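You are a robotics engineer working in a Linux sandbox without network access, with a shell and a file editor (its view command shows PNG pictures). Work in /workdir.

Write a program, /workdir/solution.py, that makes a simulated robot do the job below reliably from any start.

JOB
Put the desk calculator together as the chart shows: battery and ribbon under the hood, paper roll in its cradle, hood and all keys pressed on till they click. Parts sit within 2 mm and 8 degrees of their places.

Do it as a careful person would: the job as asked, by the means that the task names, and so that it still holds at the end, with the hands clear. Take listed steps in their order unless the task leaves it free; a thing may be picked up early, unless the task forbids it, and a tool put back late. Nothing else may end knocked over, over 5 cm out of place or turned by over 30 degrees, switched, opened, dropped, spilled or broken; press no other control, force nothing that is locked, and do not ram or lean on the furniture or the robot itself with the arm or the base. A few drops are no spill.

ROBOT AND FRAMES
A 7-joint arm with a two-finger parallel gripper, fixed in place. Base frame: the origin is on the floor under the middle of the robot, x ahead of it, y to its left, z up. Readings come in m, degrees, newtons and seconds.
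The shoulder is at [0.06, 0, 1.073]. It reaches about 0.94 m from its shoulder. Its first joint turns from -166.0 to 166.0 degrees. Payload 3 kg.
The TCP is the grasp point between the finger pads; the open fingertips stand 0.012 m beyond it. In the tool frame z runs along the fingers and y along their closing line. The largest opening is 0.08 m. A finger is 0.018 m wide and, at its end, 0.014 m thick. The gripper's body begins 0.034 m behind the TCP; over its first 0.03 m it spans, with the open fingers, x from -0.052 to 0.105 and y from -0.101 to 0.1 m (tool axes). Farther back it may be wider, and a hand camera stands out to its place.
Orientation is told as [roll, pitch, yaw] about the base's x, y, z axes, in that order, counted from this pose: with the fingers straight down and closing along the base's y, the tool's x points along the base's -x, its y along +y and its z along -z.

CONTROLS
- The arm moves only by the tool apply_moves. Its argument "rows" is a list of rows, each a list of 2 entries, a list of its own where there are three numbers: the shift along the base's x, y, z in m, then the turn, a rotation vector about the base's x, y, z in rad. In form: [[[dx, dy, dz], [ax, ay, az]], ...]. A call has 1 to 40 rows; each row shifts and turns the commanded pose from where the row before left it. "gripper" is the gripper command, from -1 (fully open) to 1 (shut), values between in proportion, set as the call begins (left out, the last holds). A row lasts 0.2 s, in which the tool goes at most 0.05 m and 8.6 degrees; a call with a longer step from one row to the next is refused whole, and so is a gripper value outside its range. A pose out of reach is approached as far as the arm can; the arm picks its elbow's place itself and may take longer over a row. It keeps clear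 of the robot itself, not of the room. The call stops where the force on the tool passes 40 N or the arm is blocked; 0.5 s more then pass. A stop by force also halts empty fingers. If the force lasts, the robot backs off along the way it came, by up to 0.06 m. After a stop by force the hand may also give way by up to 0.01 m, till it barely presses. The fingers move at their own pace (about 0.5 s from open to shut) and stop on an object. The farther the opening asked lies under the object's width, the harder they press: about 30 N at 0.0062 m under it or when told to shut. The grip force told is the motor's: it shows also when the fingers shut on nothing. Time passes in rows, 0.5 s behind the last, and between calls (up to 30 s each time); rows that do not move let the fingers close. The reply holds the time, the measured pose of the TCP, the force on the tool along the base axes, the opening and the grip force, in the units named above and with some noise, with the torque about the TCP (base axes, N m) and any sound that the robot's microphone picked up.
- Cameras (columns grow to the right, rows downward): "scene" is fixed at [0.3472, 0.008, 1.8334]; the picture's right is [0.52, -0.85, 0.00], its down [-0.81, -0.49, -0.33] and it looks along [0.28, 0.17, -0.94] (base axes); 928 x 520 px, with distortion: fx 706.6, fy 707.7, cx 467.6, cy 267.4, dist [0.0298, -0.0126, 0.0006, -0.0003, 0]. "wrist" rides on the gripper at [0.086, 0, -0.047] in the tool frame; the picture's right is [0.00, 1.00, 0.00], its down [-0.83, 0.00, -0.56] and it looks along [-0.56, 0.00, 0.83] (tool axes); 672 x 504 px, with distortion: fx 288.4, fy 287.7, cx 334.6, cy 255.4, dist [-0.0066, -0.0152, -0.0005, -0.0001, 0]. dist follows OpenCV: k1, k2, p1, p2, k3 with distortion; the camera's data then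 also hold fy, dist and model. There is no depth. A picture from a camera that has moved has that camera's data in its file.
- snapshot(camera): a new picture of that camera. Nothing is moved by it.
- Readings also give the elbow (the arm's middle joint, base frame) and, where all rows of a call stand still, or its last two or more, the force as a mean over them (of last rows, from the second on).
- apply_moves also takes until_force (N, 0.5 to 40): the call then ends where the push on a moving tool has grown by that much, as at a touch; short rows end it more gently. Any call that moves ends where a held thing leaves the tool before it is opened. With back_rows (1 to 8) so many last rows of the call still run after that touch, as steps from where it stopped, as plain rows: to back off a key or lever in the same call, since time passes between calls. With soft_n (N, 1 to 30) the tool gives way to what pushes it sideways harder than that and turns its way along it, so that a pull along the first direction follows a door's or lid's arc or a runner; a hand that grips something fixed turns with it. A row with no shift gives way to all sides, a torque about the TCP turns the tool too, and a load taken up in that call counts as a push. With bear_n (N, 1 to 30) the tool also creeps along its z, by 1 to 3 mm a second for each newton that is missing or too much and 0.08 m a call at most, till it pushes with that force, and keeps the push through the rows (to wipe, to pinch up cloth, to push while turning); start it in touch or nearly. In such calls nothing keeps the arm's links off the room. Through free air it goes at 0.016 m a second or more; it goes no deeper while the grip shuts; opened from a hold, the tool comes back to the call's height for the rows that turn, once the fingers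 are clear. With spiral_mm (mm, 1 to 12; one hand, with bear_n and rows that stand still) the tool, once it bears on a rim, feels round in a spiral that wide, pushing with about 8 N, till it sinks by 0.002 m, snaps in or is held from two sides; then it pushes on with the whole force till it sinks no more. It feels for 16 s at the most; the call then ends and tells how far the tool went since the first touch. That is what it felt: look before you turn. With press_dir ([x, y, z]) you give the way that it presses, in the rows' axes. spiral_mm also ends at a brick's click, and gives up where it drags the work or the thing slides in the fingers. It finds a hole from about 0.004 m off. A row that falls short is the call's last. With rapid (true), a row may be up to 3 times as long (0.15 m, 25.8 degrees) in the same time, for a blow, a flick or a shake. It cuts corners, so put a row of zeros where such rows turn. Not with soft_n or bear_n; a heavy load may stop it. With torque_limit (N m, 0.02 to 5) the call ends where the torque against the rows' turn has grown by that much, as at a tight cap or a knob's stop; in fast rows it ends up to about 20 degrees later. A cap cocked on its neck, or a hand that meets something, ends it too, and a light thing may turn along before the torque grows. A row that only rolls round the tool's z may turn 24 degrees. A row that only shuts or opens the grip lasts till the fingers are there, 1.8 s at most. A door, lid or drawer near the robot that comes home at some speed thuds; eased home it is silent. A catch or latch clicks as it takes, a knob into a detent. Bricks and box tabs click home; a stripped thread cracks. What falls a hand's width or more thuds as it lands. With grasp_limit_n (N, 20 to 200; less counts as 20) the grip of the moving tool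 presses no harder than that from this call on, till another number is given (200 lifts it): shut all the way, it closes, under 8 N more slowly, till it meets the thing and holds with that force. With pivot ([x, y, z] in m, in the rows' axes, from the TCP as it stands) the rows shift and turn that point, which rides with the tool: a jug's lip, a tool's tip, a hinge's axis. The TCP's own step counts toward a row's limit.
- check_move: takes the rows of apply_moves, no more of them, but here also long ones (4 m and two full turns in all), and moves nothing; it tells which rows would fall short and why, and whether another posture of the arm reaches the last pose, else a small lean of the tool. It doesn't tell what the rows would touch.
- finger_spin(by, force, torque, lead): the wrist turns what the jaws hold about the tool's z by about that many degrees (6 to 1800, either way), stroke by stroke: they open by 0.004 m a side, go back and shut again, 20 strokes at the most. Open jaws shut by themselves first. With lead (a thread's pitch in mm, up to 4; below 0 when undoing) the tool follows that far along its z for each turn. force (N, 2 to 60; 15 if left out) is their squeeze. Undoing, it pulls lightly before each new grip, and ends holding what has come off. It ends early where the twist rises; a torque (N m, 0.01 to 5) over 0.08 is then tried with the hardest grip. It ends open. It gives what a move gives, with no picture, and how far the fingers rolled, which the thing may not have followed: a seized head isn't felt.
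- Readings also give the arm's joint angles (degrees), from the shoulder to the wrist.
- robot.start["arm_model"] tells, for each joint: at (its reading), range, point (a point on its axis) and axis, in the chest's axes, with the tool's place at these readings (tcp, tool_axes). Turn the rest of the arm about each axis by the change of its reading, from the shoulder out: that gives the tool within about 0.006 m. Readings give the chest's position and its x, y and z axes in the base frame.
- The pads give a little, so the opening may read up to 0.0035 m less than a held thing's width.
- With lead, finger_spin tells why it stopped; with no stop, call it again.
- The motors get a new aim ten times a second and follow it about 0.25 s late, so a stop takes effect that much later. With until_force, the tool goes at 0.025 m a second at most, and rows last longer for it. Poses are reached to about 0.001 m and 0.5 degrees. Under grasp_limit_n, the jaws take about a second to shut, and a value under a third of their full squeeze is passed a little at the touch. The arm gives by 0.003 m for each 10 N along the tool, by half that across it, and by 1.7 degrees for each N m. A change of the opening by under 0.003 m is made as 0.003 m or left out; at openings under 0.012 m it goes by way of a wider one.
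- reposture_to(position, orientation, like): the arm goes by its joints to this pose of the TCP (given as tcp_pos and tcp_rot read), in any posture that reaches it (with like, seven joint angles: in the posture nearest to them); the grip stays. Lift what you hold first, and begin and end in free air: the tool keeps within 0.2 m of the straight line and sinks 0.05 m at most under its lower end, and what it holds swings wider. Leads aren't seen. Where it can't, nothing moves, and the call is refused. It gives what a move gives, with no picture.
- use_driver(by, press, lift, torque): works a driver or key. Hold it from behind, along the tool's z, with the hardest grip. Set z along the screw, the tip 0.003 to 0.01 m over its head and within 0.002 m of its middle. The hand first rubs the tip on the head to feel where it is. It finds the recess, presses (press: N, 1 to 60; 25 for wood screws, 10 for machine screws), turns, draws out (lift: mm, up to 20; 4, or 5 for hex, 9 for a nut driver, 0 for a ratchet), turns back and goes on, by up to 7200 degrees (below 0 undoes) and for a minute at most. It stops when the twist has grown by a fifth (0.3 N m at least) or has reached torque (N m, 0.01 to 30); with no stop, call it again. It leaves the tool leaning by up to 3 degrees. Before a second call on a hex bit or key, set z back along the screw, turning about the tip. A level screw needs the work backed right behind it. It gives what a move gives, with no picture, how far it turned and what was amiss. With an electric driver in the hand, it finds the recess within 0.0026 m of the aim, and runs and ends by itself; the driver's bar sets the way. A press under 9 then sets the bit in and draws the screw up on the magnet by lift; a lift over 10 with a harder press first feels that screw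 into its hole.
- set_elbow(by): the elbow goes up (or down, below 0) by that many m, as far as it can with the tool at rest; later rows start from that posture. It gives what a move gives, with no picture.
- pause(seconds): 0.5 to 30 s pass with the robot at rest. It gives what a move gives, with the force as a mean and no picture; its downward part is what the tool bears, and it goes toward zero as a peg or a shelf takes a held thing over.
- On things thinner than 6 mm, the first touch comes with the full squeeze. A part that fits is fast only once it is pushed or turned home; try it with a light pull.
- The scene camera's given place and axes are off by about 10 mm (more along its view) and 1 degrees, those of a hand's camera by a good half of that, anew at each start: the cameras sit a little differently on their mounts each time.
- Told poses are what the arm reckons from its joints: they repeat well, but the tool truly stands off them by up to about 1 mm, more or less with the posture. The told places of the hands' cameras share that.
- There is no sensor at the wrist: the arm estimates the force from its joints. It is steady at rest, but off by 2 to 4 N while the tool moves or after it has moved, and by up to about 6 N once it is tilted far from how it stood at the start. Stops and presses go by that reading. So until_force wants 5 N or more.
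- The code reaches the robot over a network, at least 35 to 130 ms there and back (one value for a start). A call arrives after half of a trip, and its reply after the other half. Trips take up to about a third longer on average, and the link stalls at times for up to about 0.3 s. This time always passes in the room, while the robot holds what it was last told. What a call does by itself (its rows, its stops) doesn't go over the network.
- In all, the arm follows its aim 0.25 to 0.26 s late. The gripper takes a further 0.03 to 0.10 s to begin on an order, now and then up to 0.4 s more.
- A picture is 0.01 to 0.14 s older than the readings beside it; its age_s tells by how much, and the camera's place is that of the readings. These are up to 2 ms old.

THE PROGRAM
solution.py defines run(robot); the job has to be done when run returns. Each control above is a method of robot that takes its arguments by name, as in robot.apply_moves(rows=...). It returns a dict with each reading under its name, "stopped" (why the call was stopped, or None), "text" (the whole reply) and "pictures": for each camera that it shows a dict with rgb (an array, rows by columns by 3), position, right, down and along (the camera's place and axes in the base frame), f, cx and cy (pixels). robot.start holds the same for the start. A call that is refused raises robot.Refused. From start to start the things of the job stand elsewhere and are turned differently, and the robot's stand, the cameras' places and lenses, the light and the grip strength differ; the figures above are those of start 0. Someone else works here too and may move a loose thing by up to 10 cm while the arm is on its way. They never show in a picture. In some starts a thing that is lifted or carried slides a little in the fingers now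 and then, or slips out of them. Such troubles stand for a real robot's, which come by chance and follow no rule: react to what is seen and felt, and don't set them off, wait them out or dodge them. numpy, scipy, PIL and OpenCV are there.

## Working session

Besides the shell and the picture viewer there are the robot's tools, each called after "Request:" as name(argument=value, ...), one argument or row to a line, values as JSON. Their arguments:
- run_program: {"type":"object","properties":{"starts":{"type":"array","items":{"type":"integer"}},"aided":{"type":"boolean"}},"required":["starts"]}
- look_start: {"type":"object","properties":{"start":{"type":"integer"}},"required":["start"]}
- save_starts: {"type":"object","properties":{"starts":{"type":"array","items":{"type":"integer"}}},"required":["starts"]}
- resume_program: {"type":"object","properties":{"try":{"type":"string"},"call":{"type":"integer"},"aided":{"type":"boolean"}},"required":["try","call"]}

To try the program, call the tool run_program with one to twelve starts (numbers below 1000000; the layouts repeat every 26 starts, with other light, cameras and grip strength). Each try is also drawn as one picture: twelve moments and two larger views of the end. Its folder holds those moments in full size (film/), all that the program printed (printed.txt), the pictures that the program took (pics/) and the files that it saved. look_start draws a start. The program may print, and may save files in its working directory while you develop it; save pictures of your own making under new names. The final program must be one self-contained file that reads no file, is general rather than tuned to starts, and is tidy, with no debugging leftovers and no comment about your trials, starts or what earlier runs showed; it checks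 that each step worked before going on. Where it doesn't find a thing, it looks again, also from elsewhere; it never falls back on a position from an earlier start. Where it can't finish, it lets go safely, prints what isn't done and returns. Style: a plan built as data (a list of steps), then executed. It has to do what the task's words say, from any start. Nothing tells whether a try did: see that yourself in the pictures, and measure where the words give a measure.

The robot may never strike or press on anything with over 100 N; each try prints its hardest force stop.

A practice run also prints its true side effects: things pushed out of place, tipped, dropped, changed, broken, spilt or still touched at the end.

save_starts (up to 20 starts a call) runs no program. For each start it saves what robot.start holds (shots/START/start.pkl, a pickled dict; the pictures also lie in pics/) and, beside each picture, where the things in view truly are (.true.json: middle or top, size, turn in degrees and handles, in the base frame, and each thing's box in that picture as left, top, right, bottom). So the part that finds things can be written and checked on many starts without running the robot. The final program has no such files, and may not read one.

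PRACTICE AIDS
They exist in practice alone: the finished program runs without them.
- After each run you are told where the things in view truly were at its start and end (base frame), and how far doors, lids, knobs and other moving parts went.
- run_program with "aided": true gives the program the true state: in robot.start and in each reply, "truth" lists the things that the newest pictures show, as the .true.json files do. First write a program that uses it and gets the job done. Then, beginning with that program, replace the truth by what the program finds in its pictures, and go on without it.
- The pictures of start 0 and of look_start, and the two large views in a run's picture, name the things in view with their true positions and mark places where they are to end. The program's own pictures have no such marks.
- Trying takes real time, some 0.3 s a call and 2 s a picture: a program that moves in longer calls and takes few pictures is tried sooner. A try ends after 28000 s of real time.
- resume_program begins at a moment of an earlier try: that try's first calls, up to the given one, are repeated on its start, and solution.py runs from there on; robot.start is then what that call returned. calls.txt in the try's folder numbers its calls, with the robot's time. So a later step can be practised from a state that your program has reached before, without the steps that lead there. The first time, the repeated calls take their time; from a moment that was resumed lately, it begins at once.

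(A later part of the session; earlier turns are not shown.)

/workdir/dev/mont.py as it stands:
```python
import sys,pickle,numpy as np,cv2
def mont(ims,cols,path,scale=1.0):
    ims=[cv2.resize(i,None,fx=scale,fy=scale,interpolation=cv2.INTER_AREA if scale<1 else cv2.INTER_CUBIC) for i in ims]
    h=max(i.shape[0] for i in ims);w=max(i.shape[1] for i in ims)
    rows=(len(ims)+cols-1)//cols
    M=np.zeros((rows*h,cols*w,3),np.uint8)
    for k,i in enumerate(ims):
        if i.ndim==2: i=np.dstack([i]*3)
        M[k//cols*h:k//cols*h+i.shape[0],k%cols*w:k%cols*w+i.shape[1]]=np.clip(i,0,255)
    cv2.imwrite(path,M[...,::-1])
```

```bash
cd /workdir && cat src/60_desk.py src/80_plan.py
```

```text
# ---------------------------------------------------------------- what is where, and how the hand fits in

GOOD_SCORE = 0.66
BODY_POINTS = np.concatenate([box.points(12 * MM) for box in HAND_BODY])


@lru_cache(maxsize=None)
def hand_points(opening_mm):
    return np.concatenate([BODY_POINTS] + [box.points(5 * MM) for box in finger_boxes(opening_mm * MM)])


def hand(tool, opening):
    """Points on the surface of the hand."""
    return carry(tool, hand_points(round(opening / MM)))


@dataclass
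class Grip:
    """The tool's pose in a part's frame; a square grip leaves the part as it lay.

    Any grip serves to "move" the part, some also to "tip" it towards upright or to "seat" it.
    """
    tool: np.ndarray
    side: int
    depth: float
    cost: float
    square: bool
    purpose: str = "move"

    def width(self, part):
        points = carry(inv(self.tool), part.skin)
        return 2 * np.abs(points[(np.abs(points[:, 0]) < 11 * MM) & (points[:, 2] < FINGERTIP), 1]).max()


@lru_cache(maxsize=None)
def grips_of(part, face):
    """All the ways to take a part that lies on this face, the plainest first."""
    grips, (lying, size) = [], part.lying_on(face)
    for side, skew, pitch, roll, slide in product((0, 90, 180, 270), (0, -15, 15, -30, 30, 45),
                                                  (0, -10, 10, -20, 20, -25, 25, -30, 30, -35, 35, -40, 40, -45, 45),
                                                  (0, -10, 10, -18, 18), (0, -1, 1)):
        axis = side // 90 % 2
        depth, length, across = min(0.45 * size[2], 16 * MM) if face else part.depths[axis], size[axis], size[1 - axis]
        if across < FULL_OPENING - 10 * MM:
            tool = (inv(lying) @ pose(yaw=side) @ pose(slide * 0.25 * length, 0, size[2] - depth / 2, skew, pitch, roll)
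                    @ FINGERS_DOWN @ pose(z=depth / 2 - FINGERTIP))
            cost = abs(pitch) + 1.5 * abs(skew) + 3 * abs(roll) + 25 * abs(slide) + across / (8 * MM)
            grip = Grip(tool, side, depth, cost, skew == roll == 0)
            if grip.square and face:
                held, rest = next(ways_down(part, tool, across + 12 * MM), (lying, lying))
                if tilt_of(rest) < tilt_of(lying) - 45:
                    grip.purpose, grip.cost = "tip", cost + 1.2 * tilt_and_turn(held, rest)
            elif grip.square and side % 180 in part.closings:
                grip.purpose = "seat"
            grips.append(grip)
    return sorted(grips, key=lambda grip: grip.cost)


@lru_cache(maxsize=None)
def attitudes(part):
    """Poses over the origin in which a part can be let go, each with the one that it falls to; the most upright first."""
    found = []
    for faces in ((0,), (1, 2, 3, 4), (5,)):
        for lean, face, axis in product(sorted(range(-50, 51, 5), key=abs), faces, (0, 1)):
            rest, size = part.lying_on(face)
            if (lean or axis) and abs(lean) < max(np.degrees(np.arctan2(size[axis], size[2])) - 15, 1):
                held = (pose(roll=lean) if axis else pose(pitch=lean)) @ rest
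                found.append((raised(held, -carry(held, part.box.corners())[:, 2].min()), rest))
    return found


def ways_down(part, tool_on_part, opening):
    """The attitudes of a held part in which the opened hand stays over the desk."""
    return ((held, rest) for held, rest in attitudes(part)
            if (held @ tool_on_part)[2, 2] < -0.6 and hand(held @ tool_on_part, opening)[:, 2].min() > 1 * MM)


def nearest(boxes, points):
    return np.min([box.distance(points) for box in boxes], 0)


class Desk:
    """The places of the calculator, the chart and the parts."""

    def __init__(self):
        self.calculator = self.chart = self.strewn = None
        self.lying, self.seated = {}, []
        self.setbacks = Counter()  # how often a part could not be taken from a side

    @property
    def level(self):
        return self.calculator[2, 3]

    def seat(self, part):
        return self.calculator @ part.seat

    def fitted(self):
        """The seated parts, in the calculator's frame."""
        return [part.box.at(part.seat) for part in self.seated]

    def fixtures(self):
        return [box.at(self.calculator) for box in (DECK, *DISPLAY, *self.fitted())] + [CHART.at(self.chart)]

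    def holders(self):
        return [BAY.at(self.calculator), CRADLE.at(self.calculator)]

    def solids(self, without=None):
        return self.fixtures() + [part.box.at(frame) for part, frame in self.lying.items() if part is not without]

    def things(self, without=None):
        return self.solids(without) + self.holders()

    def stems(self):
        bare = [part for part in PARTS if isinstance(part, Key) and part not in self.seated]
        return [box.at(self.seat(key)) for key in bare for box in STEM]

    def clearance(self, points, without=None):
        """How far the points stay from everything that stands on the desk, up to 3 cm."""
        least, low, high = 0.03, points.min(0), points.max(0)
        for box in self.things(without) + self.stems() + [CHART_BERTH.at(self.chart)]:
            corners = box.corners()
            if (corners.min(0) < high + least).all() and (corners.max(0) > low - least).all():
                near = points[points[:, 2] < corners[:, 2].max() + least]
                least = min(least, box.distance(near).min(initial=least))
        return least

    def notice(self, pictures, sought=None):
        """Update the loose parts from pictures, beginning with the one that is sought; gives those that were seen."""
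        loose, covers = [part for part in PARTS if part not in self.seated], self.fixtures() + self.holders()
        proposals = [sighting for picture in pictures for sighting in propose(picture, loose, covers, self.level)]
        if sought in self.lying:
            proposals.append(Sighting(sought, self.lying[sought], 1.0))
        seen, tried = {}, []
        for guess in sorted(proposals, key=lambda sighting: -sighting.score):
            taken = any(part.box.at(found.frame).distance(raised(guess.frame, 5 * MM)[:3, 3]) < 5 * MM
                        for part, found in seen.items())
            before = [frame for part, frame in tried if part is guess.part]
            if (guess.score < 0.72 or guess.part in seen or taken or len(before) >= 2 + len(pictures) // 3 + 2 * (guess.part is sought)
                    or any(apart(frame, guess.frame) < 4 * MM for frame in before)):
                continue
            tried.append((guess.part, guess.frame))
            found = examine(pictures, guess.part, guess.frame, covers)
            if found.part in loose and found.score > (seen[found.part].score if found.part in seen else GOOD_SCORE):
                seen[found.part] = found
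        for part, found in seen.items():
            self.record(part, found.frame)
        return seen

    def resting_places(self, part, spots, height, slack):
        """Where the middle of a part that stands so high may be: on the desk, or within slack of what can bear it."""
        covered = spots[nearest(self.solids(part), spots) < slack]
        middles = np.concatenate([spots] + [covered + UP * floor for floor in np.arange(3.5, 68, 3) * MM]) + UP * height / 2
        room = nearest(self.solids(part), middles)
        support = np.min([room, nearest(self.stems() + self.holders(), middles)], 0)
        borne = (support < height / 2 + slack) | (np.arange(len(middles)) < len(spots))
        return middles[borne & (room > part.size.min() / 2 - 2.5 * MM)]

    def hunt(self, pictures, part, middle, reach, slack=4 * MM):
        """Search round a point for a part by its outline alone, however it lies; gives sightings, the best first."""
        axis = np.arange(-reach, reach, max(2.5 * MM, part.size.min() / 7))
        spots, covers = grid(middle[0] + axis, middle[1] + axis, [self.level]), self.things(part)
        guesses = sweep(pictures, part, lambda height: self.resting_places(part, spots, height, slack), covers)
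        fits = [fit_anyhow(pictures, part, guess.frame, covers) for guess in guesses]
        found = []
        for fit in sorted(fits, key=lambda sighting: -sighting.score):
            if self.has_room(part, fit.frame) and \
                    all(apart(fit.frame @ part.middle, other.frame @ part.middle) > 10 * MM for other in found):
                found.append(fit)
        return found

    def has_room(self, part, frame):
        points = carry(frame, part.skin if part.rounding else part.hull)
        return min(points[:, 2].min() - self.level, nearest(self.solids(part), points).min()) > -3 * MM

    def is_plain(self, frame):
        """Whether a part in this pose lies upright on the desk."""
        return tilt_of(frame) < 7 and abs(frame[2, 3] - self.level) < 3 * MM

    def record(self, part, frame):
        """Note where a part lies, and forget whatever was thought to lie there."""
        box = part.box.at(frame)
        self.lying = {other: place for other, place in self.lying.items()
                      if box.distance(raised(place, 5 * MM)[:3, 3]) > 2 * MM}
        self.lying[part] = frame

    def settle(self, part, planned, tolerance):
        """Whether a part still lies as was planned for; one without print is counted the same way round."""
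        if not part.printed:
            self.lying[part] = min((self.lying[part] @ pose(yaw=turn) for turn in part.turns),
                                   key=lambda frame: tilt_and_turn(frame, planned))
        return apart(self.lying[part], planned) < tolerance and tilt_and_turn(self.lying[part], planned) < 8

    def release_pose(self, part, tool_on_part, width):
        """The lowest pose of the tool over the seat at which the fingers can open, if there is one."""
        for turn in (0,) if part.printed else part.turns:
            tool = self.seat(part) @ pose(yaw=turn) @ tool_on_part
            if reachable(tool) and reachable(raised(tool, 0.04)):
                for height in np.arange(part.rest, part.let_go - 0.4 * MM, 0.5 * MM):
                    if self.clearance(hand(raised(tool, height), width + 6 * MM), part) > 0.6 * MM:
                        return raised(tool, height)
        return None

    def opening_for(self, part, frame, grip):
        """The opening with which the fingers pass the part and its neighbours, and the room that is left."""
        tool, width = frame @ grip.tool, grip.width(part)
        for opening in (width + 12 * MM, width + 6 * MM):
            points = hand(tool, opening)
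            if opening > FULL_OPENING or points[:, 2].min() < self.level + 2 * MM:
                continue
            room = self.clearance(points, part)
            if (room > (opening - width) / 3 or opening < width + 7 * MM) and \
                    part.box.at(frame).distance(carry(tool, BODY_POINTS)).min() > 2 * MM:
                return opening, room
        return None, -1.0

    def choose_grip(self, part, frame, purpose):
        """The plainest grip for a purpose that the arm reaches and that touches nothing else, with its opening."""
        best, best_cost = None, np.inf
        for grip in grips_of(part, face_of(frame)):
            if grip.cost >= best_cost:
                break
            tool = frame @ grip.tool
            if purpose not in ("move", grip.purpose) or not (reachable(tool) and reachable(raised(tool, 0.05))):
                continue
            opening, room = self.opening_for(part, frame, grip)
            if room < 1 * MM:
                continue
            cost = grip.cost + 4 * max(0, 5 - room / MM) + 25 * self.setbacks[part, grip.side]
            if purpose == "seat":
                release = self.release_pose(part, grip.tool, grip.width(part))
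                if release is None:
                    continue
                cost += (release[2, 3] - (self.seat(part) @ grip.tool)[2, 3]) / MM
            if cost < best_cost:
                best, best_cost = (grip, opening), cost
        return best

    def free_place(self, part, tool, tool_on_part, opening):
        """A pose among the strewn parts in which to let go of the held part, and the one that it then comes to."""
        corners = self.strewn.points
        spots = grid(*[np.arange(low, high, 0.015) for low, high in zip(corners.min(0), corners.max(0))])
        spots = spots[self.strewn.find_simplex(spots) >= 0]
        room = nearest(self.things(part), np.c_[spots, np.full(len(spots), self.level + 5 * MM)])
        far = np.linalg.norm(spots - SHOULDER[:2], axis=1)
        cost = np.linalg.norm(spots - tool[:2, 3], axis=1) + 4 * np.maximum(far - 0.74, 0) \
            + 6 * np.maximum(part.size[:2].max() / 2 + 0.03 - room, 0)
        for held, rest in islice(ways_down(part, tool_on_part, opening), 8):
            fallback = None
            for spot, turn in product(spots[np.argsort(cost)[:120]], (0, 30, -30, 60, -60, 90, -90, 135, -135, 180)):
                site = pose(*spot, self.level, heading(tool) - heading(held @ tool_on_part) + turn)
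                goal = site @ held @ tool_on_part
                if reachable(goal) and reachable(raised(goal, 0.05)) and \
                        self.clearance(np.r_[hand(goal, opening), carry(site @ held, part.skin)], part) > 6 * MM:
                    fallback = fallback or (site @ held, site @ rest)
                    if self.choose_grip(part, site @ rest, "tip" if face_of(rest) else "seat"):
                        return site @ held, site @ rest
            if fallback:
                return fallback
        raise Trouble(f"there is no room to put down the {part.name}")

    def route(self, start, goal, points, stride, without=None):
        """Poses from start to goal in one arch, as low as lets given points of the hand and its load pass everything."""
        line = way(start, goal, stride)
        lowest = []
        for tool in line[:-1]:
            lift = max(0, self.level + 10 * MM - carry(tool, points)[:, 2].min())
            while lift < 0.25 and self.clearance(carry(raised(tool, lift), points), without) < 9 * MM:
                lift += 6 * MM
            lowest.append(tool[2, 3] + lift if lift else self.level)
        line = [start, *line]
        heights = maximum_filter1d(np.r_[self.level, lowest, self.level], 3)
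        heights = np.maximum(heights, [tool[2, 3] for tool in line])
        heights = np.minimum(np.maximum.accumulate(heights), np.maximum.accumulate(heights[::-1])[::-1])
        return [raised(tool, height - tool[2, 3]) for tool, height in zip(line, heights)] + [goal]


# ---------------------------------------------------------------- the plan

ATTEMPTS, ROUNDS = 4, 2


@dataclass(frozen=True)
class Step:
    """A line of the plan; nothing after a vital step is begun till that has worked."""
    task: str
    action: object
    arguments: tuple = ()
    vital: bool = True


PLAN = [
    Step("find the calculator", Job.find_calculator),
    Step("measure how the hand's camera sits", Job.calibrate),
    Step("find the parts", Job.survey),
    *[Step(f"fit the {part.name}", Job.install, (part,), vital=not isinstance(part, Key)) for part in PARTS],
    Step("look the calculator over", Job.review),
]


def attempt(task, action, *arguments):
    """Run an action; gives the trouble that it met, if any."""
    try:
        action(*arguments)
    except Trouble as trouble:
        print(f"{task}: {trouble}")
        return trouble
    return None


def carry_out(step, job):
    for _ in range(ATTEMPTS):
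        trouble = attempt(step.task, step.action, job, *step.arguments)
        if trouble is None:
            return True
        if isinstance(attempt("get clear", job.recover) or trouble, Missing):
            break
    return False


def run(robot):
    job, waiting = Job(robot), list(PLAN)
    for _ in range(ROUNDS):
        for step in list(waiting):
            if carry_out(step, job):
                waiting.remove(step)
            elif step.vital:
                break
    attempt("withdraw", job.withdraw)
    print("Not done: " + "; ".join(step.task for step in waiting) if waiting else "The calculator is put together.")
```

```bash
cd /workdir && cat src/70_job.py; cat dev/hooks.py dev/lib.py dev/c3.py dev/v4.py; ls runs
```

```text
# ---------------------------------------------------------------- the steps

# The hand's turn, height, pitch and shift towards the robot in the views that tell how its camera sits.
CALIBRATION_VIEWS = [(0, 0.15, 0, 0), (-75, 0.14, 0, 0), (-30, 0.11, 0, 0), (0, 0.13, 20, 0.05),
                     (75, 0.14, 0, 0), (150, 0.15, 0, 0), (0, 0.12, -15, 0)]
# Where the hand stands to look over the desk, along and before the foot of the chart.
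STATIONS = [(-0.42, -0.08), (-0.42, -0.2), (-0.28, -0.2), (-0.28, -0.08), (-0.1, -0.26),
            (0.1, -0.2), (0.1, -0.08), (0.25, -0.08), (0.25, -0.2), (0.38, -0.2), (0.38, -0.08)]


def within_reach(point, radius=0.78):
    offset = point[:2] - SHOULDER[:2]
    return np.r_[SHOULDER[:2] + offset * min(1, radius / np.linalg.norm(offset)), point[2]]


def backed_off(frame, grip, gap):
    """The tool's pose with the fingertips so far over the upper face of a part that is to be gripped."""
    return frame @ pose(*FACES[face_of(frame)][2, :3] * (grip.depth + gap)) @ grip.tool


class Job:
    """The actions that the plan is made of."""

    def __init__(self, robot):
        self.arm, self.desk = Arm(robot), Desk()
        self.scene = self.in_scene = None
        self.held = self.tool_on_part = None
        self.refits = Counter()

    # ---- getting to know the desk

    def spot_calculator(self, picture, near, reach, step, yaws, covers=()):
        image, pattern = blurred(picture.rgb[..., 0], 1.5), calculator_pattern(self.desk.fitted())
        _, frame = search(picture, image, pattern, near, reach, step, yaws, covers)
        score, frame = polish([picture], [image], pattern, frame, covers)
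        return frame if score > 0.6 else None

    def find_calculator(self):
        arm = self.arm
        self.scene = arm.overview()
        self.in_scene = self.spot_calculator(self.scene, np.array([0.3, 0.2, NOMINAL_DESK]), 0.7, 0.007, range(0, 360, 8))
        if self.in_scene is None:
            raise Trouble("the calculator is not in the scene camera's view")
        middle = self.in_scene[:3, 3]
        arm.move(hand_at(carry(pose(*middle, azimuth(middle)), [-0.05, 0, 0.26]), azimuth(middle)))
        picture = arm.look()
        frame = self.spot_calculator(picture, middle, 0.15, 0.005, range(0, 360, 6))
        if frame is None:
            raise Trouble("the calculator is not under the hand")
        self.desk.calculator = fit_calculator([picture], frame)[0]

    def calibrate(self):
        arm, desk, pictures, frames = self.arm, self.desk, [], []
        bearing = azimuth(desk.calculator[:3, 3])
        for turn, height, pitch, back in CALIBRATION_VIEWS:
            above = pose(*carry(desk.calculator, [-0.02, -0.04, height]), bearing + turn)
            arm.move(hand_at(carry(above, [-back, 0, 0]), bearing + turn, pitch), settle=2)
            picture = arm.look()
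            frame = self.spot_calculator(picture, desk.calculator[:3, 3], 0.04, 0.003, yaw_of(desk.calculator) + np.array([-2, 0, 2]))
            if frame is None:
                continue
            pictures.append(picture)
            frames.append(fit_calculator([picture], frame, reaches=(16, 8, 4, 2))[0])
            if len(pictures) >= 3:
                arm.mount, desk.calculator, spread = fit_mount(pictures, frames, arm.mount)
                frames = [fit_calculator([view], desk.calculator)[0] for view in pictures]
        if len(pictures) < 5 or spread > 0.5:
            raise Trouble("the views of the calculator do not agree")
        self.find_chart(pictures)

    def find_chart(self, pictures):
        """Find the chart in the scene picture, then exactly in those of the hand."""
        middle, pattern = self.in_scene[:3, 3], chart_pattern()
        image = blurred(self.scene.rgb[..., 2], 3)
        _, frame = search(self.scene, image, pattern, middle, 0.45, 0.012, azimuth(middle) + np.arange(-180, 1, 6))
        _, frame = polish([self.scene], [image], pattern, frame)
        frame = pose(*(self.desk.calculator[:3, 3] - middle)) @ frame
        score, exact = polish(pictures, [blurred(picture.rgb[..., 2], 4) for picture in pictures], pattern, frame)
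        self.desk.chart = exact if score > 0.6 and apart(exact, frame) < 0.04 else frame

    def survey(self, wanted=None):
        """Look over the desk, from other sides too if parts are missing."""
        desk = self.desk
        missing = {wanted} if wanted else set(PARTS)
        for turn, height in ((0, 0.17), (155, 0.14), (80, 0.14)):
            pictures = [self.view(carry(desk.chart, [x, y - (0.1 if turn else 0), height]), turn) for x, y in STATIONS]
            missing -= set(desk.notice(pictures, wanted))
            if turn:
                middle = carry(desk.chart, [0, -0.15, 0])
                missing = {part for part in missing if not self.track_down(part, pictures, middle, 0.6)}
            if not missing:
                break
        if desk.strewn is None and len(desk.lying) > 3:
            desk.strewn = Delaunay([frame[:2, 3] for frame in desk.lying.values()])
        if desk.strewn is None:
            raise Trouble("the parts could not be found")
        if wanted in missing:
            raise Missing(f"the {wanted.name} could not be found")

    def check_calculator(self, picture):
        """Follow the calculator as the hand sees it from here; gives whether it is still about where it was."""
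        desk = self.desk
        covers = self.load() + [part.box.at(frame) for part, frame in desk.lying.items()]
        for reaches in ((4, 2), (18, 9, 4, 2)):
            frame, share, hits = fit_calculator([picture], desk.calculator, desk.fitted(), covers, reaches)
            if share > 0.75:
                desk.calculator = frame if hits > 25 else desk.calculator
                return True
        return False

    def relocate_calculator(self):
        """Look for the calculator round its last place."""
        desk, middle = self.desk, self.desk.calculator[:3, 3]
        for turn in (0, 155, 80):
            picture = self.view(middle + [0, 0, 0.2], turn)
            if self.check_calculator(picture):
                return
            frame = self.spot_calculator(picture, middle, 0.15, 0.004, range(0, 360, 5), self.load())
            if frame is not None:
                frame, share, _ = fit_calculator([picture], frame, desk.fitted(), self.load(), (16, 8, 4, 2))
                if share > 0.7:
                    desk.calculator = frame
                    return
        raise Trouble("the calculator is no longer where it was")

    def load(self):
        """The box of the held part, if there is one."""
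        return [self.held.box.at(self.arm.tool @ inv(self.tool_on_part))] if self.held else []

    # ---- handling

    def travel(self, goal, opening=None):
        arm, part = self.arm, self.held
        points = hand(np.eye(4), max(arm.opening, opening or 0))
        if part:
            points = np.r_[points, carry(inv(self.tool_on_part), part.skin)]
        stride = 0.025 if part else 0.04
        arm.move(*self.desk.route(arm.aim, goal, points, 0.8 * stride, part), opening=opening, stride=stride, settle=2)

    def view(self, point, turn):
        """A picture taken with the hand at a point, or as close over it as there is room."""
        point = within_reach(point)
        tool = hand_at(point, azimuth(point) + turn)
        while self.desk.clearance(hand(tool, FULL_OPENING)) < 0.02:
            tool = raised(tool, 0.02)
        if not self.held:
            self.keep_posture()
        self.travel(tool, None if self.held else FULL_OPENING)
        return self.arm.look()

    def rise(self, height):
        self.arm.move(raised(self.arm.aim, height))

    def keep_posture(self):
        """Straighten the arm, well clear of the desk, if it needs that."""
        if self.arm.askew:
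            bearing = azimuth(self.desk.calculator[:3, 3])
            self.travel(hand_at(carry(pose(*SHOULDER[:2], self.desk.level, bearing), [0.48, 0, 0.26]), bearing))
            self.arm.straighten()

    def find(self, part):
        """Look for a part round the place where it was last, then all over the desk."""
        desk, pictures = self.desk, []
        if part in desk.lying:
            last = desk.lying.pop(part)[:3, 3]
            for turn in (0, -80, 80, 160):
                pictures.append(self.view(np.r_[last[:2], desk.level + 0.17], turn))
                if part in desk.notice(pictures[-1:], part):
                    return
            if self.track_down(part, pictures, last, 0.17):
                return
        self.survey(part)

    def track_down(self, part, pictures, middle, reach):
        """Go to whatever has the part's outline in the pictures; gives whether one of these things is the part."""
        sightings = self.desk.hunt(pictures, part, middle, reach)[:3]
        return any(self.study(part, sighting.frame) for sighting in sightings if sighting.score > 0.4)

    def study(self, part, frame):
        """Look from close by and all round at where a part may lie, however it lies; gives whether it is there."""
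        desk, middle = self.desk, (frame @ part.middle)[:3, 3]
        desk.lying[part] = frame
        pictures = [self.view(carry(pose(*middle, azimuth(middle) + turn), [-0.02, 0, 0.1]), turn) for turn in (-90, 0, 90, 180)]
        del desk.lying[part]
        if part in desk.notice(pictures, part):
            return True
        found = desk.hunt(pictures, part, middle, 0.025, slack=np.inf)
        if not found or found[0].score < part.plainness:
            return False
        frame = found[0].frame
        desk.record(part, pose(*frame[:3, 3], yaw_of(frame)) if desk.is_plain(frame) else frame)
        return True

    def look_closer(self, part):
        """Study the part where it is thought to lie, and look for it if it is not there; gives whether it was."""
        last = self.desk.lying[part]
        there = self.study(part, last)
        if not there:
            self.desk.lying[part] = last
            self.find(part)
        return there

    def plan_grip(self, part):
        desk, frame = self.desk, self.desk.lying[part]
        purpose = "seat" if desk.is_plain(frame) else "tip" if face_of(frame) else "move"
        choice = desk.choose_grip(part, frame, purpose) or desk.choose_grip(part, frame, "move")
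        if choice is None:
            raise Trouble(f"the hand cannot get at the {part.name}")
        return choice

    def lookout(self, part, tool, opening):
        """A pose over the tool's from which the camera looks nearly straight down on what it is to grip."""
        overhang = carry(inv(tool) @ self.desk.lying[part], part.hull)[:, 0].max()
        for ahead in np.array([1.0, 0.5]) * min(0.06, 0.08 - overhang):
            above = pose(*-ahead * unit(tool[:2, 0]), 0.1) @ tool
            if reachable(above) and self.desk.clearance(hand(above, opening)) > 0.02 and tilt_of(tool @ FINGERS_DOWN) < 25:
                return above
        return raised(tool, 0.1)

    def close_in(self, part):
        """Look at an upright part from high and from low; gives the grip if it lies as was thought."""
        arm, desk, planned = self.arm, self.desk, self.desk.lying[part]
        grip, opening = self.plan_grip(part)
        self.travel(self.lookout(part, planned @ grip.tool, opening), opening)
        high = arm.look()
        if part not in desk.notice([high], part):
            self.find(part)
            desk.setbacks[part, grip.side] += apart(desk.lying[part], planned) < 5 * MM
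        elif desk.settle(part, planned, 5 * MM):
            planned = desk.lying[part]
            self.travel(backed_off(planned, grip, 0.025))
            low = arm.look()
            found = examine([high, low], part, planned, desk.things(part))
            alone = examine([low], part, found.frame, desk.things(part))
            if found.score > GOOD_SCORE and found.part not in desk.seated and apart(alone.frame, found.frame) < 2 * MM:
                desk.record(found.part, pose(*found.frame[:3, 3], yaw_of(found.frame)))
                if found.part is part and desk.settle(part, planned, 3 * MM):
                    return grip
            else:
                desk.setbacks[part, grip.side] += 1
                self.look_closer(part)
        return None

    def close_in_on_stray(self, part):
        """Study a part that has tipped or lies on something; gives the grip if it is still there as the hand comes."""
        desk = self.desk
        if self.look_closer(part) and not desk.is_plain(desk.lying[part]):
            planned = desk.lying[part]
            grip, opening = self.plan_grip(part)
            self.travel(backed_off(planned, grip, 0.025), opening)
            frame, share = fit_part([self.arm.look()], part, planned, desk.things(part), ON_SEAT, with_print=False)
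            if share > 0.7 * part.plainness and apart(frame, planned) < 3 * MM:
                return grip
            desk.setbacks[part, grip.side] += 1
        return None

    def approach(self, part):
        """Bring the open hand over the part; gives the grip."""
        for _ in range(6):
            self.keep_posture()
            if part not in self.desk.lying:
                self.find(part)
            grip = self.close_in(part) if self.desk.is_plain(self.desk.lying[part]) else self.close_in_on_stray(part)
            if grip:
                return grip
        raise Trouble(f"the {part.name} could not be made out")

    def pick(self, part):
        """Take a part; gives whether it can be seated as it is held."""
        arm, desk = self.arm, self.desk
        grip = self.approach(part)
        goal = desk.lying[part] @ grip.tool
        arm.move(backed_off(desk.lying[part], grip, 0.012), settle=0)
        if arm.feel(goal, stride=4 * MM) > 2 * MM:
            desk.setbacks[part, grip.side] += 1
            raise Trouble(f"the fingers met something beside the {part.name}")
        arm.set_opening(0)
        if not (grip.width(part) if grip.square else part.size.min()) - 4 * MM < arm.opening < grip.width(part) + 4 * MM:
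            arm.set_opening(grip.width(part) + 8 * MM)
            raise Trouble(f"the fingers missed the {part.name}")
        offset = (inv(arm.tool) @ goal)[:3, 3] * [1, 0, 1]
        self.held, self.tool_on_part = part, grip.tool @ pose(*-offset)
        return desk.is_plain(desk.lying.pop(part)) and grip.purpose == "seat" and \
            desk.release_pose(part, self.tool_on_part, arm.opening + 1 * MM) is not None

    def set_down(self):
        """Put the held part on a free spot of the desk, as upright as the hand can turn it."""
        arm, desk, part = self.arm, self.desk, self.held
        opening = min(arm.opening + 10 * MM, FULL_OPENING)
        place, rest = desk.free_place(part, arm.tool, self.tool_on_part, opening)
        goal = place @ self.tool_on_part
        self.travel(raised(goal, 0.012))
        arm.feel(raised(goal, -0.5 * MM), force=6, stride=2 * MM)
        self.let_go(opening, rest)
< truncated lines 296-306 >
...ed, axes = tool @ inv(self.tool_on_part), np.abs(self.tool_on_part[:3, :3])
        leeway = np.r_[axes @ [1 * MM, 1 * MM, 3 * MM], axes @ [0.01, 0.1, 0.01]]
        frame, share = fit_part([picture], part, expected, leeway=leeway, reaches=(10, 5, 2))
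        if share > 0.6:
            moved = carry(frame, part.hull) - carry(expected, part.hull)
            if np.linalg.norm(np.cross(moved, unit(carry(expected, part.hull) - picture.eye)), axis=1).mean() > part.play:
                raise Trouble(f"the {part.name} slid in the fingers")
            self.tool_on_part = self.tool_on_part @ pose(y=-np.clip(moved.mean(0) @ tool[:3, 1], -1 * MM, 1 * MM))

    def height_over_seat(self):
        return (self.arm.tool @ inv(self.tool_on_part))[2, 3] - self.desk.seat(self.held)[2, 3]

    def insert(self, part):
        """Carry the part over its seat, let the seat guide it in, and let go."""
        arm, desk = self.arm, self.desk
        width = arm.opening + 1 * MM
        release = inv(desk.calculator) @ desk.release_pose(part, self.tool_on_part, width) @ inv(self.tool_on_part)
        lift = part.entry + part.seat[2, 3] - release[2, 3]
        self.travel(raised(desk.calculator @ release @ self.tool_on_part, lift + 0.015))
        picture = arm.look()
        self.check_hold(picture)
        if not self.check_calculator(picture):
            self.relocate_calculator()
            self.travel(raised(desk.calculator @ release @ self.tool_on_part, lift + 0.015))
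        goal = desk.calculator @ release @ self.tool_on_part
        arm.move(raised(goal, lift + 4 * MM), settle=0)
        if arm.feel(goal, force=8, stride=1.5 * MM) > 0.8 * MM and self.height_over_seat() > 3 * MM:
            arm.feel_round()
            arm.follow([raised(arm.aim, max(goal[2, 3] - arm.aim[2, 3], 0))] * 2)
        self.require_hold()
        if self.height_over_seat() > part.let_go + 0.3 * MM:
            raise Trouble(f"the {part.name} does not go in")
        self.let_go(width + 6 * MM, raised(desk.seat(part), part.rest))

    def require_hold(self):
        if self.arm.opening < self.held.size.min() - 4 * MM:
            raise Trouble(f"the {self.held.name} slipped out of the fingers")

    def press(self, part):
        """Push on the part with the shut fingers, till it clicks if it is one that does; gives whether it is home."""
        arm = self.arm
        home = hand_at(raised(self.desk.seat(part), part.height + FINGERTIP)[:3, 3], heading(arm.aim))
        arm.move(raised(arm.aim, max(part.depths) + 7 * MM), raised(home, part.let_go + 4 * MM), settle=0)
        arm.set_opening(0)
        arm.feel(raised(home, -2 * MM), force=6, stride=2 * MM)
        at_touch = arm.force
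        for _ in range(8):
            if arm.clicked or arm.force[2] > part.firmness - 3:
                break
            arm.bear_down(np.clip((part.firmness - arm.force[2]) / 3, 1, 3) * MM, (arm.force - at_touch)[:2])
        return arm.tool[2, 3] - home[2, 3] < 2 * MM and (arm.clicked or not part.clicks)

    def sits_right(self, part, pictures):
        """Whether the pictures show the part in its place, the right way round."""
        seat = self.desk.seat(part)
        covers = [other.box.at(self.desk.seat(other)) for other in self.desk.seated if other is not part]
        frame, share = fit_part(pictures, part, seat, covers, ON_SEAT)
        seen = print_match(pictures, part, frame, covers) > 0.5 if part.printed else share > 0.3
        return seen and apart(frame, seat) < 2 * MM and abs(yaw_of(inv(seat) @ frame)) < 8

    def inspect(self, part):
        arm = self.arm
        arm.move(raised(arm.aim, 0.055), settle=2)
        picture = arm.look()
        self.check_calculator(picture)
        return self.sits_right(part, [picture]) or self.sits_right(part, self.look_over())

    def look_over(self):
        """Pictures of the calculator from two sides."""
        middle = carry(self.desk.calculator, [-0.01, -0.01, 0.17])
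        pictures = [self.view(carry(pose(*middle, azimuth(middle)), [ahead, 0, 0]), turn)
                    for turn, ahead in ((0, 0.05), (150, -0.05))]
        self.check_calculator(pictures[-1])
        return pictures

    def take_for_seating(self, part):
        """Pick the part up, putting it down again in a better way for as long as it cannot be seated as it is held."""
        for _ in range(5):
            if self.pick(part):
                return
            self.set_down()
        raise Trouble(f"no grip was found from which the {part.name} can be seated")

    def install(self, part):
        desk = self.desk
        if part not in desk.seated:
            self.take_for_seating(part)
            self.arm.clicked = False
            self.insert(part)
            if part.firmness and not (self.press(part) or self.press(part)):
                raise Trouble(f"the {part.name} did not go home")
            desk.seated.append(part)
            del desk.lying[part]
        if not self.inspect(part) and not part.clicks and self.refits[part] < 2:
            self.refits[part] += 1
            desk.seated.remove(part)
            desk.record(part, desk.seat(part))
            raise Trouble(f"the {part.name} does not sit right")

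    def review(self):
        pictures = self.look_over()
        wrong = [part.name for part in self.desk.seated
                 if not isinstance(part, (Battery, Ribbon)) and not self.sits_right(part, pictures)]
        if wrong:
            raise Trouble("not seen in its place: " + ", ".join(wrong))

    def recover(self):
        """Get clear after trouble, with nothing in the hand."""
        arm, desk = self.arm, self.desk
        if self.held and arm.opening < 5 * MM:
            desk.lying[self.held] = pose(*arm.tool[:2, 3], desk.level)
            lost, self.held = self.held, None
            self.find(lost)
        else:
            self.rise(0.03)
            if self.held:
                self.set_down()
            self.keep_posture()

    def withdraw(self):
        self.arm.move(raised(self.arm.aim, max(0, NOMINAL_DESK + 0.2 - self.arm.aim[2, 3])), opening=FULL_OPENING)

# ======== dev hooks
import pickle,time,traceback,functools
import warnings; warnings.simplefilter("ignore")
CAP=2000
LOG=[];OUT=open('dev.txt','w');JOB=[None];T0=time.time();CALLS=[0]
def say(*a):
    print(*a,file=OUT,flush=True)
def fp(F,ref=None):
    if F is None: return 'None'
    if ref is not None: F=inv(ref)@F
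    r=Rotation.from_matrix(F[:3,:3]).as_euler('xyz',degrees=True)
    return '[%.2f %.2f %.2f | %.1f %.1f %.1f]'%(*F[:3,3]*1e3,*r)
def calc():
    j=JOB[0]; return j.desk.calculator if j is not None and j.desk.calculator is not None else np.eye(4)
_send=Arm.follow
def send(self,rows,opening=None,**o):
    r=_send(self,rows,opening,**o); s=self.state; CALLS[0]+=1
    e=(inv(calc())@self.tool-inv(calc())@rows[-1])[:3,3]*1e3
    say('   #%d t%.0f n%d'%(CALLS[0],s['time_s'],len(rows)),'' if opening is None else 'op%.0f'%(opening*1e3),'uf' if 'until_force' in o else 'spiral' if o else '',fp(self.tool@FINGERS_DOWN,calc()),'e(%.1f %.1f %.1f)'%tuple(e),'w%.1f'%(s['width']*1e3),'F(%.0f %.0f %.0f)'%tuple(s.get('mean force',s['force'])),'q(%.0f %.0f %.0f)'%tuple(s['joint angles'][i] for i in (0,2,6)),s.get('heard',''),'TOUCH '+r[14:50] if r and "row's line" in r else r or '')
    return r
Arm.follow=send
def look(self):
    data=self.robot.snapshot(camera="wrist"); CALLS[0]+=1
    j=JOB[0]; d=dict(data['pictures']['wrist']); rgb=d.pop('rgb')
    LOG.append(dict(data=d,jpg=cv2.imencode('.png',np.asarray(rgb))[1],tool=self.tool,opening=self.opening,truth=data.get('truth'),tag='/'.join(STACK),mount=self.mount,calc=j.desk.calculator,held=j.held and j.held.name,hold=j.tool_on_part,seated=[p.name for p in j.desk.seated],lying={p.name:f for p,f in j.desk.lying.items()}))
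    say('   #%d look %d'%(CALLS[0],len(LOG)-1))
    hand = finger_boxes(self.opening + 1 * MM) + HAND_BODY[:1]
    return Picture(data['pictures']['wrist'], self.mount, [box.at(self.tool) for box in hand])
Arm.look=look
_ov=Arm.overview
def overview(self):
    CALLS[0]+=1; return _ov(self)
Arm.overview=overview
_st=Arm.straighten
def straighten(self):
    CALLS[0]+=1; _st(self); say('   #%d STRAIGHTEN'%CALLS[0],self.state['joint angles'],self.state['stopped'])
Arm.straighten=straighten
STACK=[]
def wrap(cls,name,show=None,stack=True):
    f=getattr(cls,name)
    @functools.wraps(f)
    def g(self,*a,**k):
        if cls is Job: JOB[0]=self
        if time.time()-T0>CAP: raise KeyError('time cap')
        label=name+''.join(':'+x.name for x in a if isinstance(x,Part))
        if stack: STACK.append(label); say(' '*len(STACK)+label,'real %.0f'%(time.time()-T0))
        try:
            r=f(self,*a,**k)
            if show: say('     ->',name,show(self,r,*a))
            return r
        except Trouble as t:
            say('     TROUBLE',label,t); raise
        finally:
            if stack: STACK.pop()
    setattr(cls,name,g)
for n in ('find_calculator','survey','install','set_down','insert','press','withdraw','approach','recover','find','inspect','review','track_down'):
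    if hasattr(Job,n): wrap(Job,n)
wrap(Job,'calibrate',lambda j,r:(np.round(untwist(j.arm.mount)*[1e3,1e3,1e3,57.3,57.3,57.3],2),fp(j.desk.calculator),fp(j.desk.chart,j.desk.calculator)))
wrap(Job,'pick',lambda j,r,*a:fp(j.tool_on_part@FINGERS_DOWN)+str(r))
wrap(Job,'study',lambda j,r,p,f:(r,fp(f),fp(j.desk.lying.get(p))))
wrap(Desk,'hunt',lambda d,r,pics,p,*a:[('%.2f'%s.score,fp(s.frame)) for s in r[:3]],False)
wrap(Desk,'free_place',lambda d,r,*a:(fp(r[0]),fp(r[1])),False)
wrap(Job,'plan_grip',lambda j,r,*a:(fp(r[0].tool@FINGERS_DOWN),r[0].purpose,round(r[1]*1e3),round(r[0].cost)),False)
wrap(Job,'sits_right',lambda j,r,*a:(a[0].name,bool(r)),False)
wrap(Desk,'notice',lambda d,r,*a:' '.join('%s:%.2f'%(p.name,s.score) for p,s in r.items()),False)
INN=[0]
_n=Desk.notice
def notice(self,p,*a):
    INN[0]=1
    try: return _n(self,p,*a)
    finally: INN[0]=0
Desk.notice=notice
def wrapf(name,show):
    f=globals()[name]
    def g(*a,**k):
        r=f(*a,**k); t=show(r,*a)
        if t: say('     ->',name,t)
        return r
    globals()[name]=g
wrapf('fit_calculator',lambda r,p,s,*a:None if 'calibrate' in STACK else (fp(r[0],s),round(r[1],2),r[2]))
wrapf('fit_mount',lambda r,*a:'%.2f'%r[2])
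wrapf('examine',lambda r,p,part,f,c:(r.part.name,round(float(r.score),2),fp(r.frame,f)) if STACK[-1][:4]=='appr' and not INN[0] else None)
wrapf('fit_part',lambda r,p,part,f,*a:(fp(r[0],f),round(r[1],2),round(float(print_match(p,part,r[0])),2)) if STACK and (STACK[-1].split(':')[0] in('insert','install','inspect','review') or len(a)>1 and a[1] is ON_SEAT) else None)
PLAN=[Step(s.task,getattr(Job,s.action.__name__),s.arguments,s.vital) for s in PLAN]
_run=run
def run(robot):
    try: _run(robot)
    except Exception: say(traceback.format_exc()); print(traceback.format_exc()[-600:])
    j=JOB[0]
    pickle.dump(dict(log=LOG,mount=j.arm.mount,calc=j.desk.calculator,chart=j.desk.chart),open('log.pkl','wb'))
    print('seated',len(j.desk.seated),'real %.0f'%(time.time()-T0))
import glob,sys,pickle,json,time
sys.path.insert(0,'/workdir/dev')
for _f in sorted(glob.glob('/workdir/src/*.py')): exec(compile(open(_f).read(),_f,'exec'))
from mont import mont
def truth(i):
    T={}
    for c in ('scene','wrist'):
        for t in json.load(open(f'/workdir/shots/{i%26}/pics/000_{c}.true.json'))['things']: T[t['name']]=t
    return T
def tpose(t): return pose(*t['centre'][:2],t['foot_top_z'][0],t['yaw'])
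def load(run,lazy=False):
    D=pickle.load(open(f'/workdir/runs/{run}/log.pkl','rb'))
    for e in D['log']:
        if 'jpg' in e: e['data']['rgb']=cv2.imdecode(e['jpg'],1)
        if lazy: continue
        e['pic']=Picture(e['data'],e.get('mount',D['mount']) if e['tag'] not in('first','cal','calibrate','find_calculator') else D['mount'],[b.at(e['tool']) for b in finger_boxes(e['opening']+MM)+HAND_BODY[:1]])
    return D
def rect(P,F,xr,yr,z,res,image=None):
    xs=np.arange(xr[0],xr[1]+1e-9,res); ys=np.arange(yr[1],yr[0]-1e-9,-res)
    X=carry(F,np.stack(np.broadcast_arrays(xs[None,:],ys[:,None],z),-1)*MM)
    uv=P.project(X).astype(np.float32)
    return cv2.remap(P.rgb if image is None else image,uv[...,0],uv[...,1],cv2.INTER_CUBIC)
NAMES={'battery':'block battery','ribbon':'ribbon cassette','roll':'calculator paper roll','hood':'hood','7':'seven keycap','8':'eight keycap','9':'nine keycap','C':'clear keycap','4':'four keycap','5':'five keycap','6':'six keycap','ST':'subtotal keycap','1':'one keycap','2':'two keycap','3':'three keycap','ADD':'add keycap','0':'zero keycap','00':'double'}
def err(F,t,part):
    G=tpose(t)
    if part.name=='battery': G=G@pose(0,-0.00175)
    d=inv(G)@F
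    return '(%.1f %.1f %.1f %.0f)'%(*d[:3,3]*1e3,yaw_of(d)) if np.linalg.norm(d[:3,3])<0.01 else 'far'
PART={p.name:p for p in PARTS}

def pic(e,mount=None): return Picture(e['data'],e['mount'] if mount is None else mount,[b.at(e['tool']) for b in finger_boxes(e['opening']+MM)+HAND_BODY[:1]])
def fp(F,ref=None):
    if F is None: return 'None'
    if ref is not None: F=inv(ref)@F
    r=Rotation.from_matrix(F[:3,:3]).as_euler('xyz',degrees=True)
    return '[%.2f %.2f %.2f | %.1f %.1f %.1f]'%(*F[:3,3]*1e3,*r)
exec(open('dev/lib.py').read())
def draw(im,P,box,col):
    c=box.corners()
    for i in range(8):
        for j in range(i):
            if bin(i^j).count('1')==1:
                pts=c[i]+(c[j]-c[i])*np.linspace(0,1,40)[:,None]; ok=((pts-P.eye)@P.frame[:3,2])>0.03
                uv=P.project(pts[ok]); 
                if len(uv)>1: cv2.polylines(im,[uv.astype(np.int32)],False,col,1,cv2.LINE_AA)
ims=[]
for run in sys.argv[1:]:
    D=load(run,True); E=[e for e in D['log'] if e['tag']=='calibrate'][-7:]
    P=[pic(e,D['mount']) for e in E]
    sc,ex=polish(P,[blurred(p.rgb[...,2],4) for p in P],chart_pattern(),D['chart'])
    print(run,'%.2f'%sc,fp(ex,D['chart']))
    for k in (0,):
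        im=E[k]['data']['rgb'].copy(); draw(im,P[k],CHART.at(D['chart']),(255,0,0)); draw(im,P[k],CHART.at(ex),(0,255,0)); ims.append(im)
mont(ims,3,'/tmp/a.png',0.8)
# v4.py cols scale run:idx,idx ...
exec(open('dev/lib.py').read())
ims=[]
for a in sys.argv[3:]:
    run,idx=a.split(':'); D=load(run,True)
    for i in eval('['+idx+']'):
        im=D['log'][i]['data']['rgb'].copy(); cv2.putText(im,'%s %d %s'%(run[4:],i,D['log'][i]['tag'][-20:]),(5,20),0,0.7,(0,255,0),2); ims.append(im)
mont(ims,int(sys.argv[1]),'/tmp/a.png',float(sys.argv[2]))
002_start1
004_start9
005_start9
006_start9
007_start13
007_start9
008_start9
009_start9
010_start0
010_start13
011_start0
012_start13
013_start0
013_start1
013_start13
013_start2
014_start13
015_start13
016_start1
016_start10
016_start11
016_start12
016_start14
016_start2
016_start3
016_start4
016_start5
016_start6
016_start7
016_start8
017_start15
017_start16
017_start17
017_start18
018_start19
018_start20
018_start21
018_start22
019_start0
019_start16
019_start17
019_start23
019_start24
019_start25
```

```bash
cd /workdir && sed -n 288,312p src/70_job.py; cat dev/kin.py | head -60; ls runs/019_start0 runs/019_start0/pics | head -40; ls shots | head -40; nproc
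```

```text
        """Put the held part on a free spot of the desk, as upright as the hand can turn it."""
        arm, desk, part = self.arm, self.desk, self.held
        opening = min(arm.opening + 10 * MM, FULL_OPENING)
        place, rest = desk.free_place(part, arm.tool, self.tool_on_part, opening)
        goal = place @ self.tool_on_part
        self.travel(raised(goal, 0.012))
        arm.feel(raised(goal, -0.5 * MM), force=6, stride=2 * MM)
        self.let_go(opening, rest)
        self.rise(0.04)

    def let_go(self, opening, rest):
        self.arm.set_opening(opening)
        self.desk.record(self.held, rest)
        self.held = None

    def check_hold(self, picture):
        """Make sure that the held part has not slid, and note where the camera sees it between the fingers."""
        part, tool = self.held, self.arm.tool
        expected, axes = tool @ inv(self.tool_on_part), np.abs(self.tool_on_part[:3, :3])
        leeway = np.r_[axes @ [1 * MM, 1 * MM, 3 * MM], axes @ [0.01, 0.1, 0.01]]
        frame, share = fit_part([picture], part, expected, leeway=leeway, reaches=(10, 5, 2))
        if share > 0.6:
            moved = carry(frame, part.hull) - carry(expected, part.hull)
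            if np.linalg.norm(np.cross(moved, unit(carry(expected, part.hull) - picture.eye)), axis=1).mean() > part.play:
                raise Trouble(f"the {part.name} slid in the fingers")
import numpy as np, pickle, json
from scipy.spatial.transform import Rotation as Rot
s=pickle.load(open('shots/0/start.pkl','rb'))
m=s['arm_model']
P=np.array(m['point']);A=np.array(m['axis'])
print('upper',np.linalg.norm(P[3]-P[1]),'fore',np.linalg.norm(P[4]-P[3]),'wrist->tcp',np.array(m['tcp'])-P[5])
for i in range(26):
    d=json.load(open(f'shots/{i}/pics/000_scene.true.json'))
    r=sorted([(round(float(np.hypot(t['centre'][0]-.06,t['centre'][1])),3),t['name'].split()[0]) for t in d['things']])[::-1]
    print(i,[x for x in r if x[0]>0.78])
runs/019_start0:
calls.txt
dev.txt
film
film.png
log.pkl
pics
printed.txt
solution.py

runs/019_start0/pics:
000_scene.json
000_scene.png
000_wrist.json
000_wrist.png
001_scene.json
001_scene.png
003_wrist.json
003_wrist.png
006_wrist.json
006_wrist.png
008_wrist.json
008_wrist.png
011_wrist.json
011_wrist.png
013_wrist.json
013_wrist.png
016_wrist.json
016_wrist.png
018_wrist.json
018_wrist.png
021_wrist.json
021_wrist.png
024_wrist.json
024_wrist.png
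027_wrist.json
027_wrist.png
029_wrist.json
029_wrist.png
031_wrist.json
0
1
10
11
12
13
14
15
16
17
18
19
2
20
21
22
23
24
25
3
4
5
6
7
8
9
2
```

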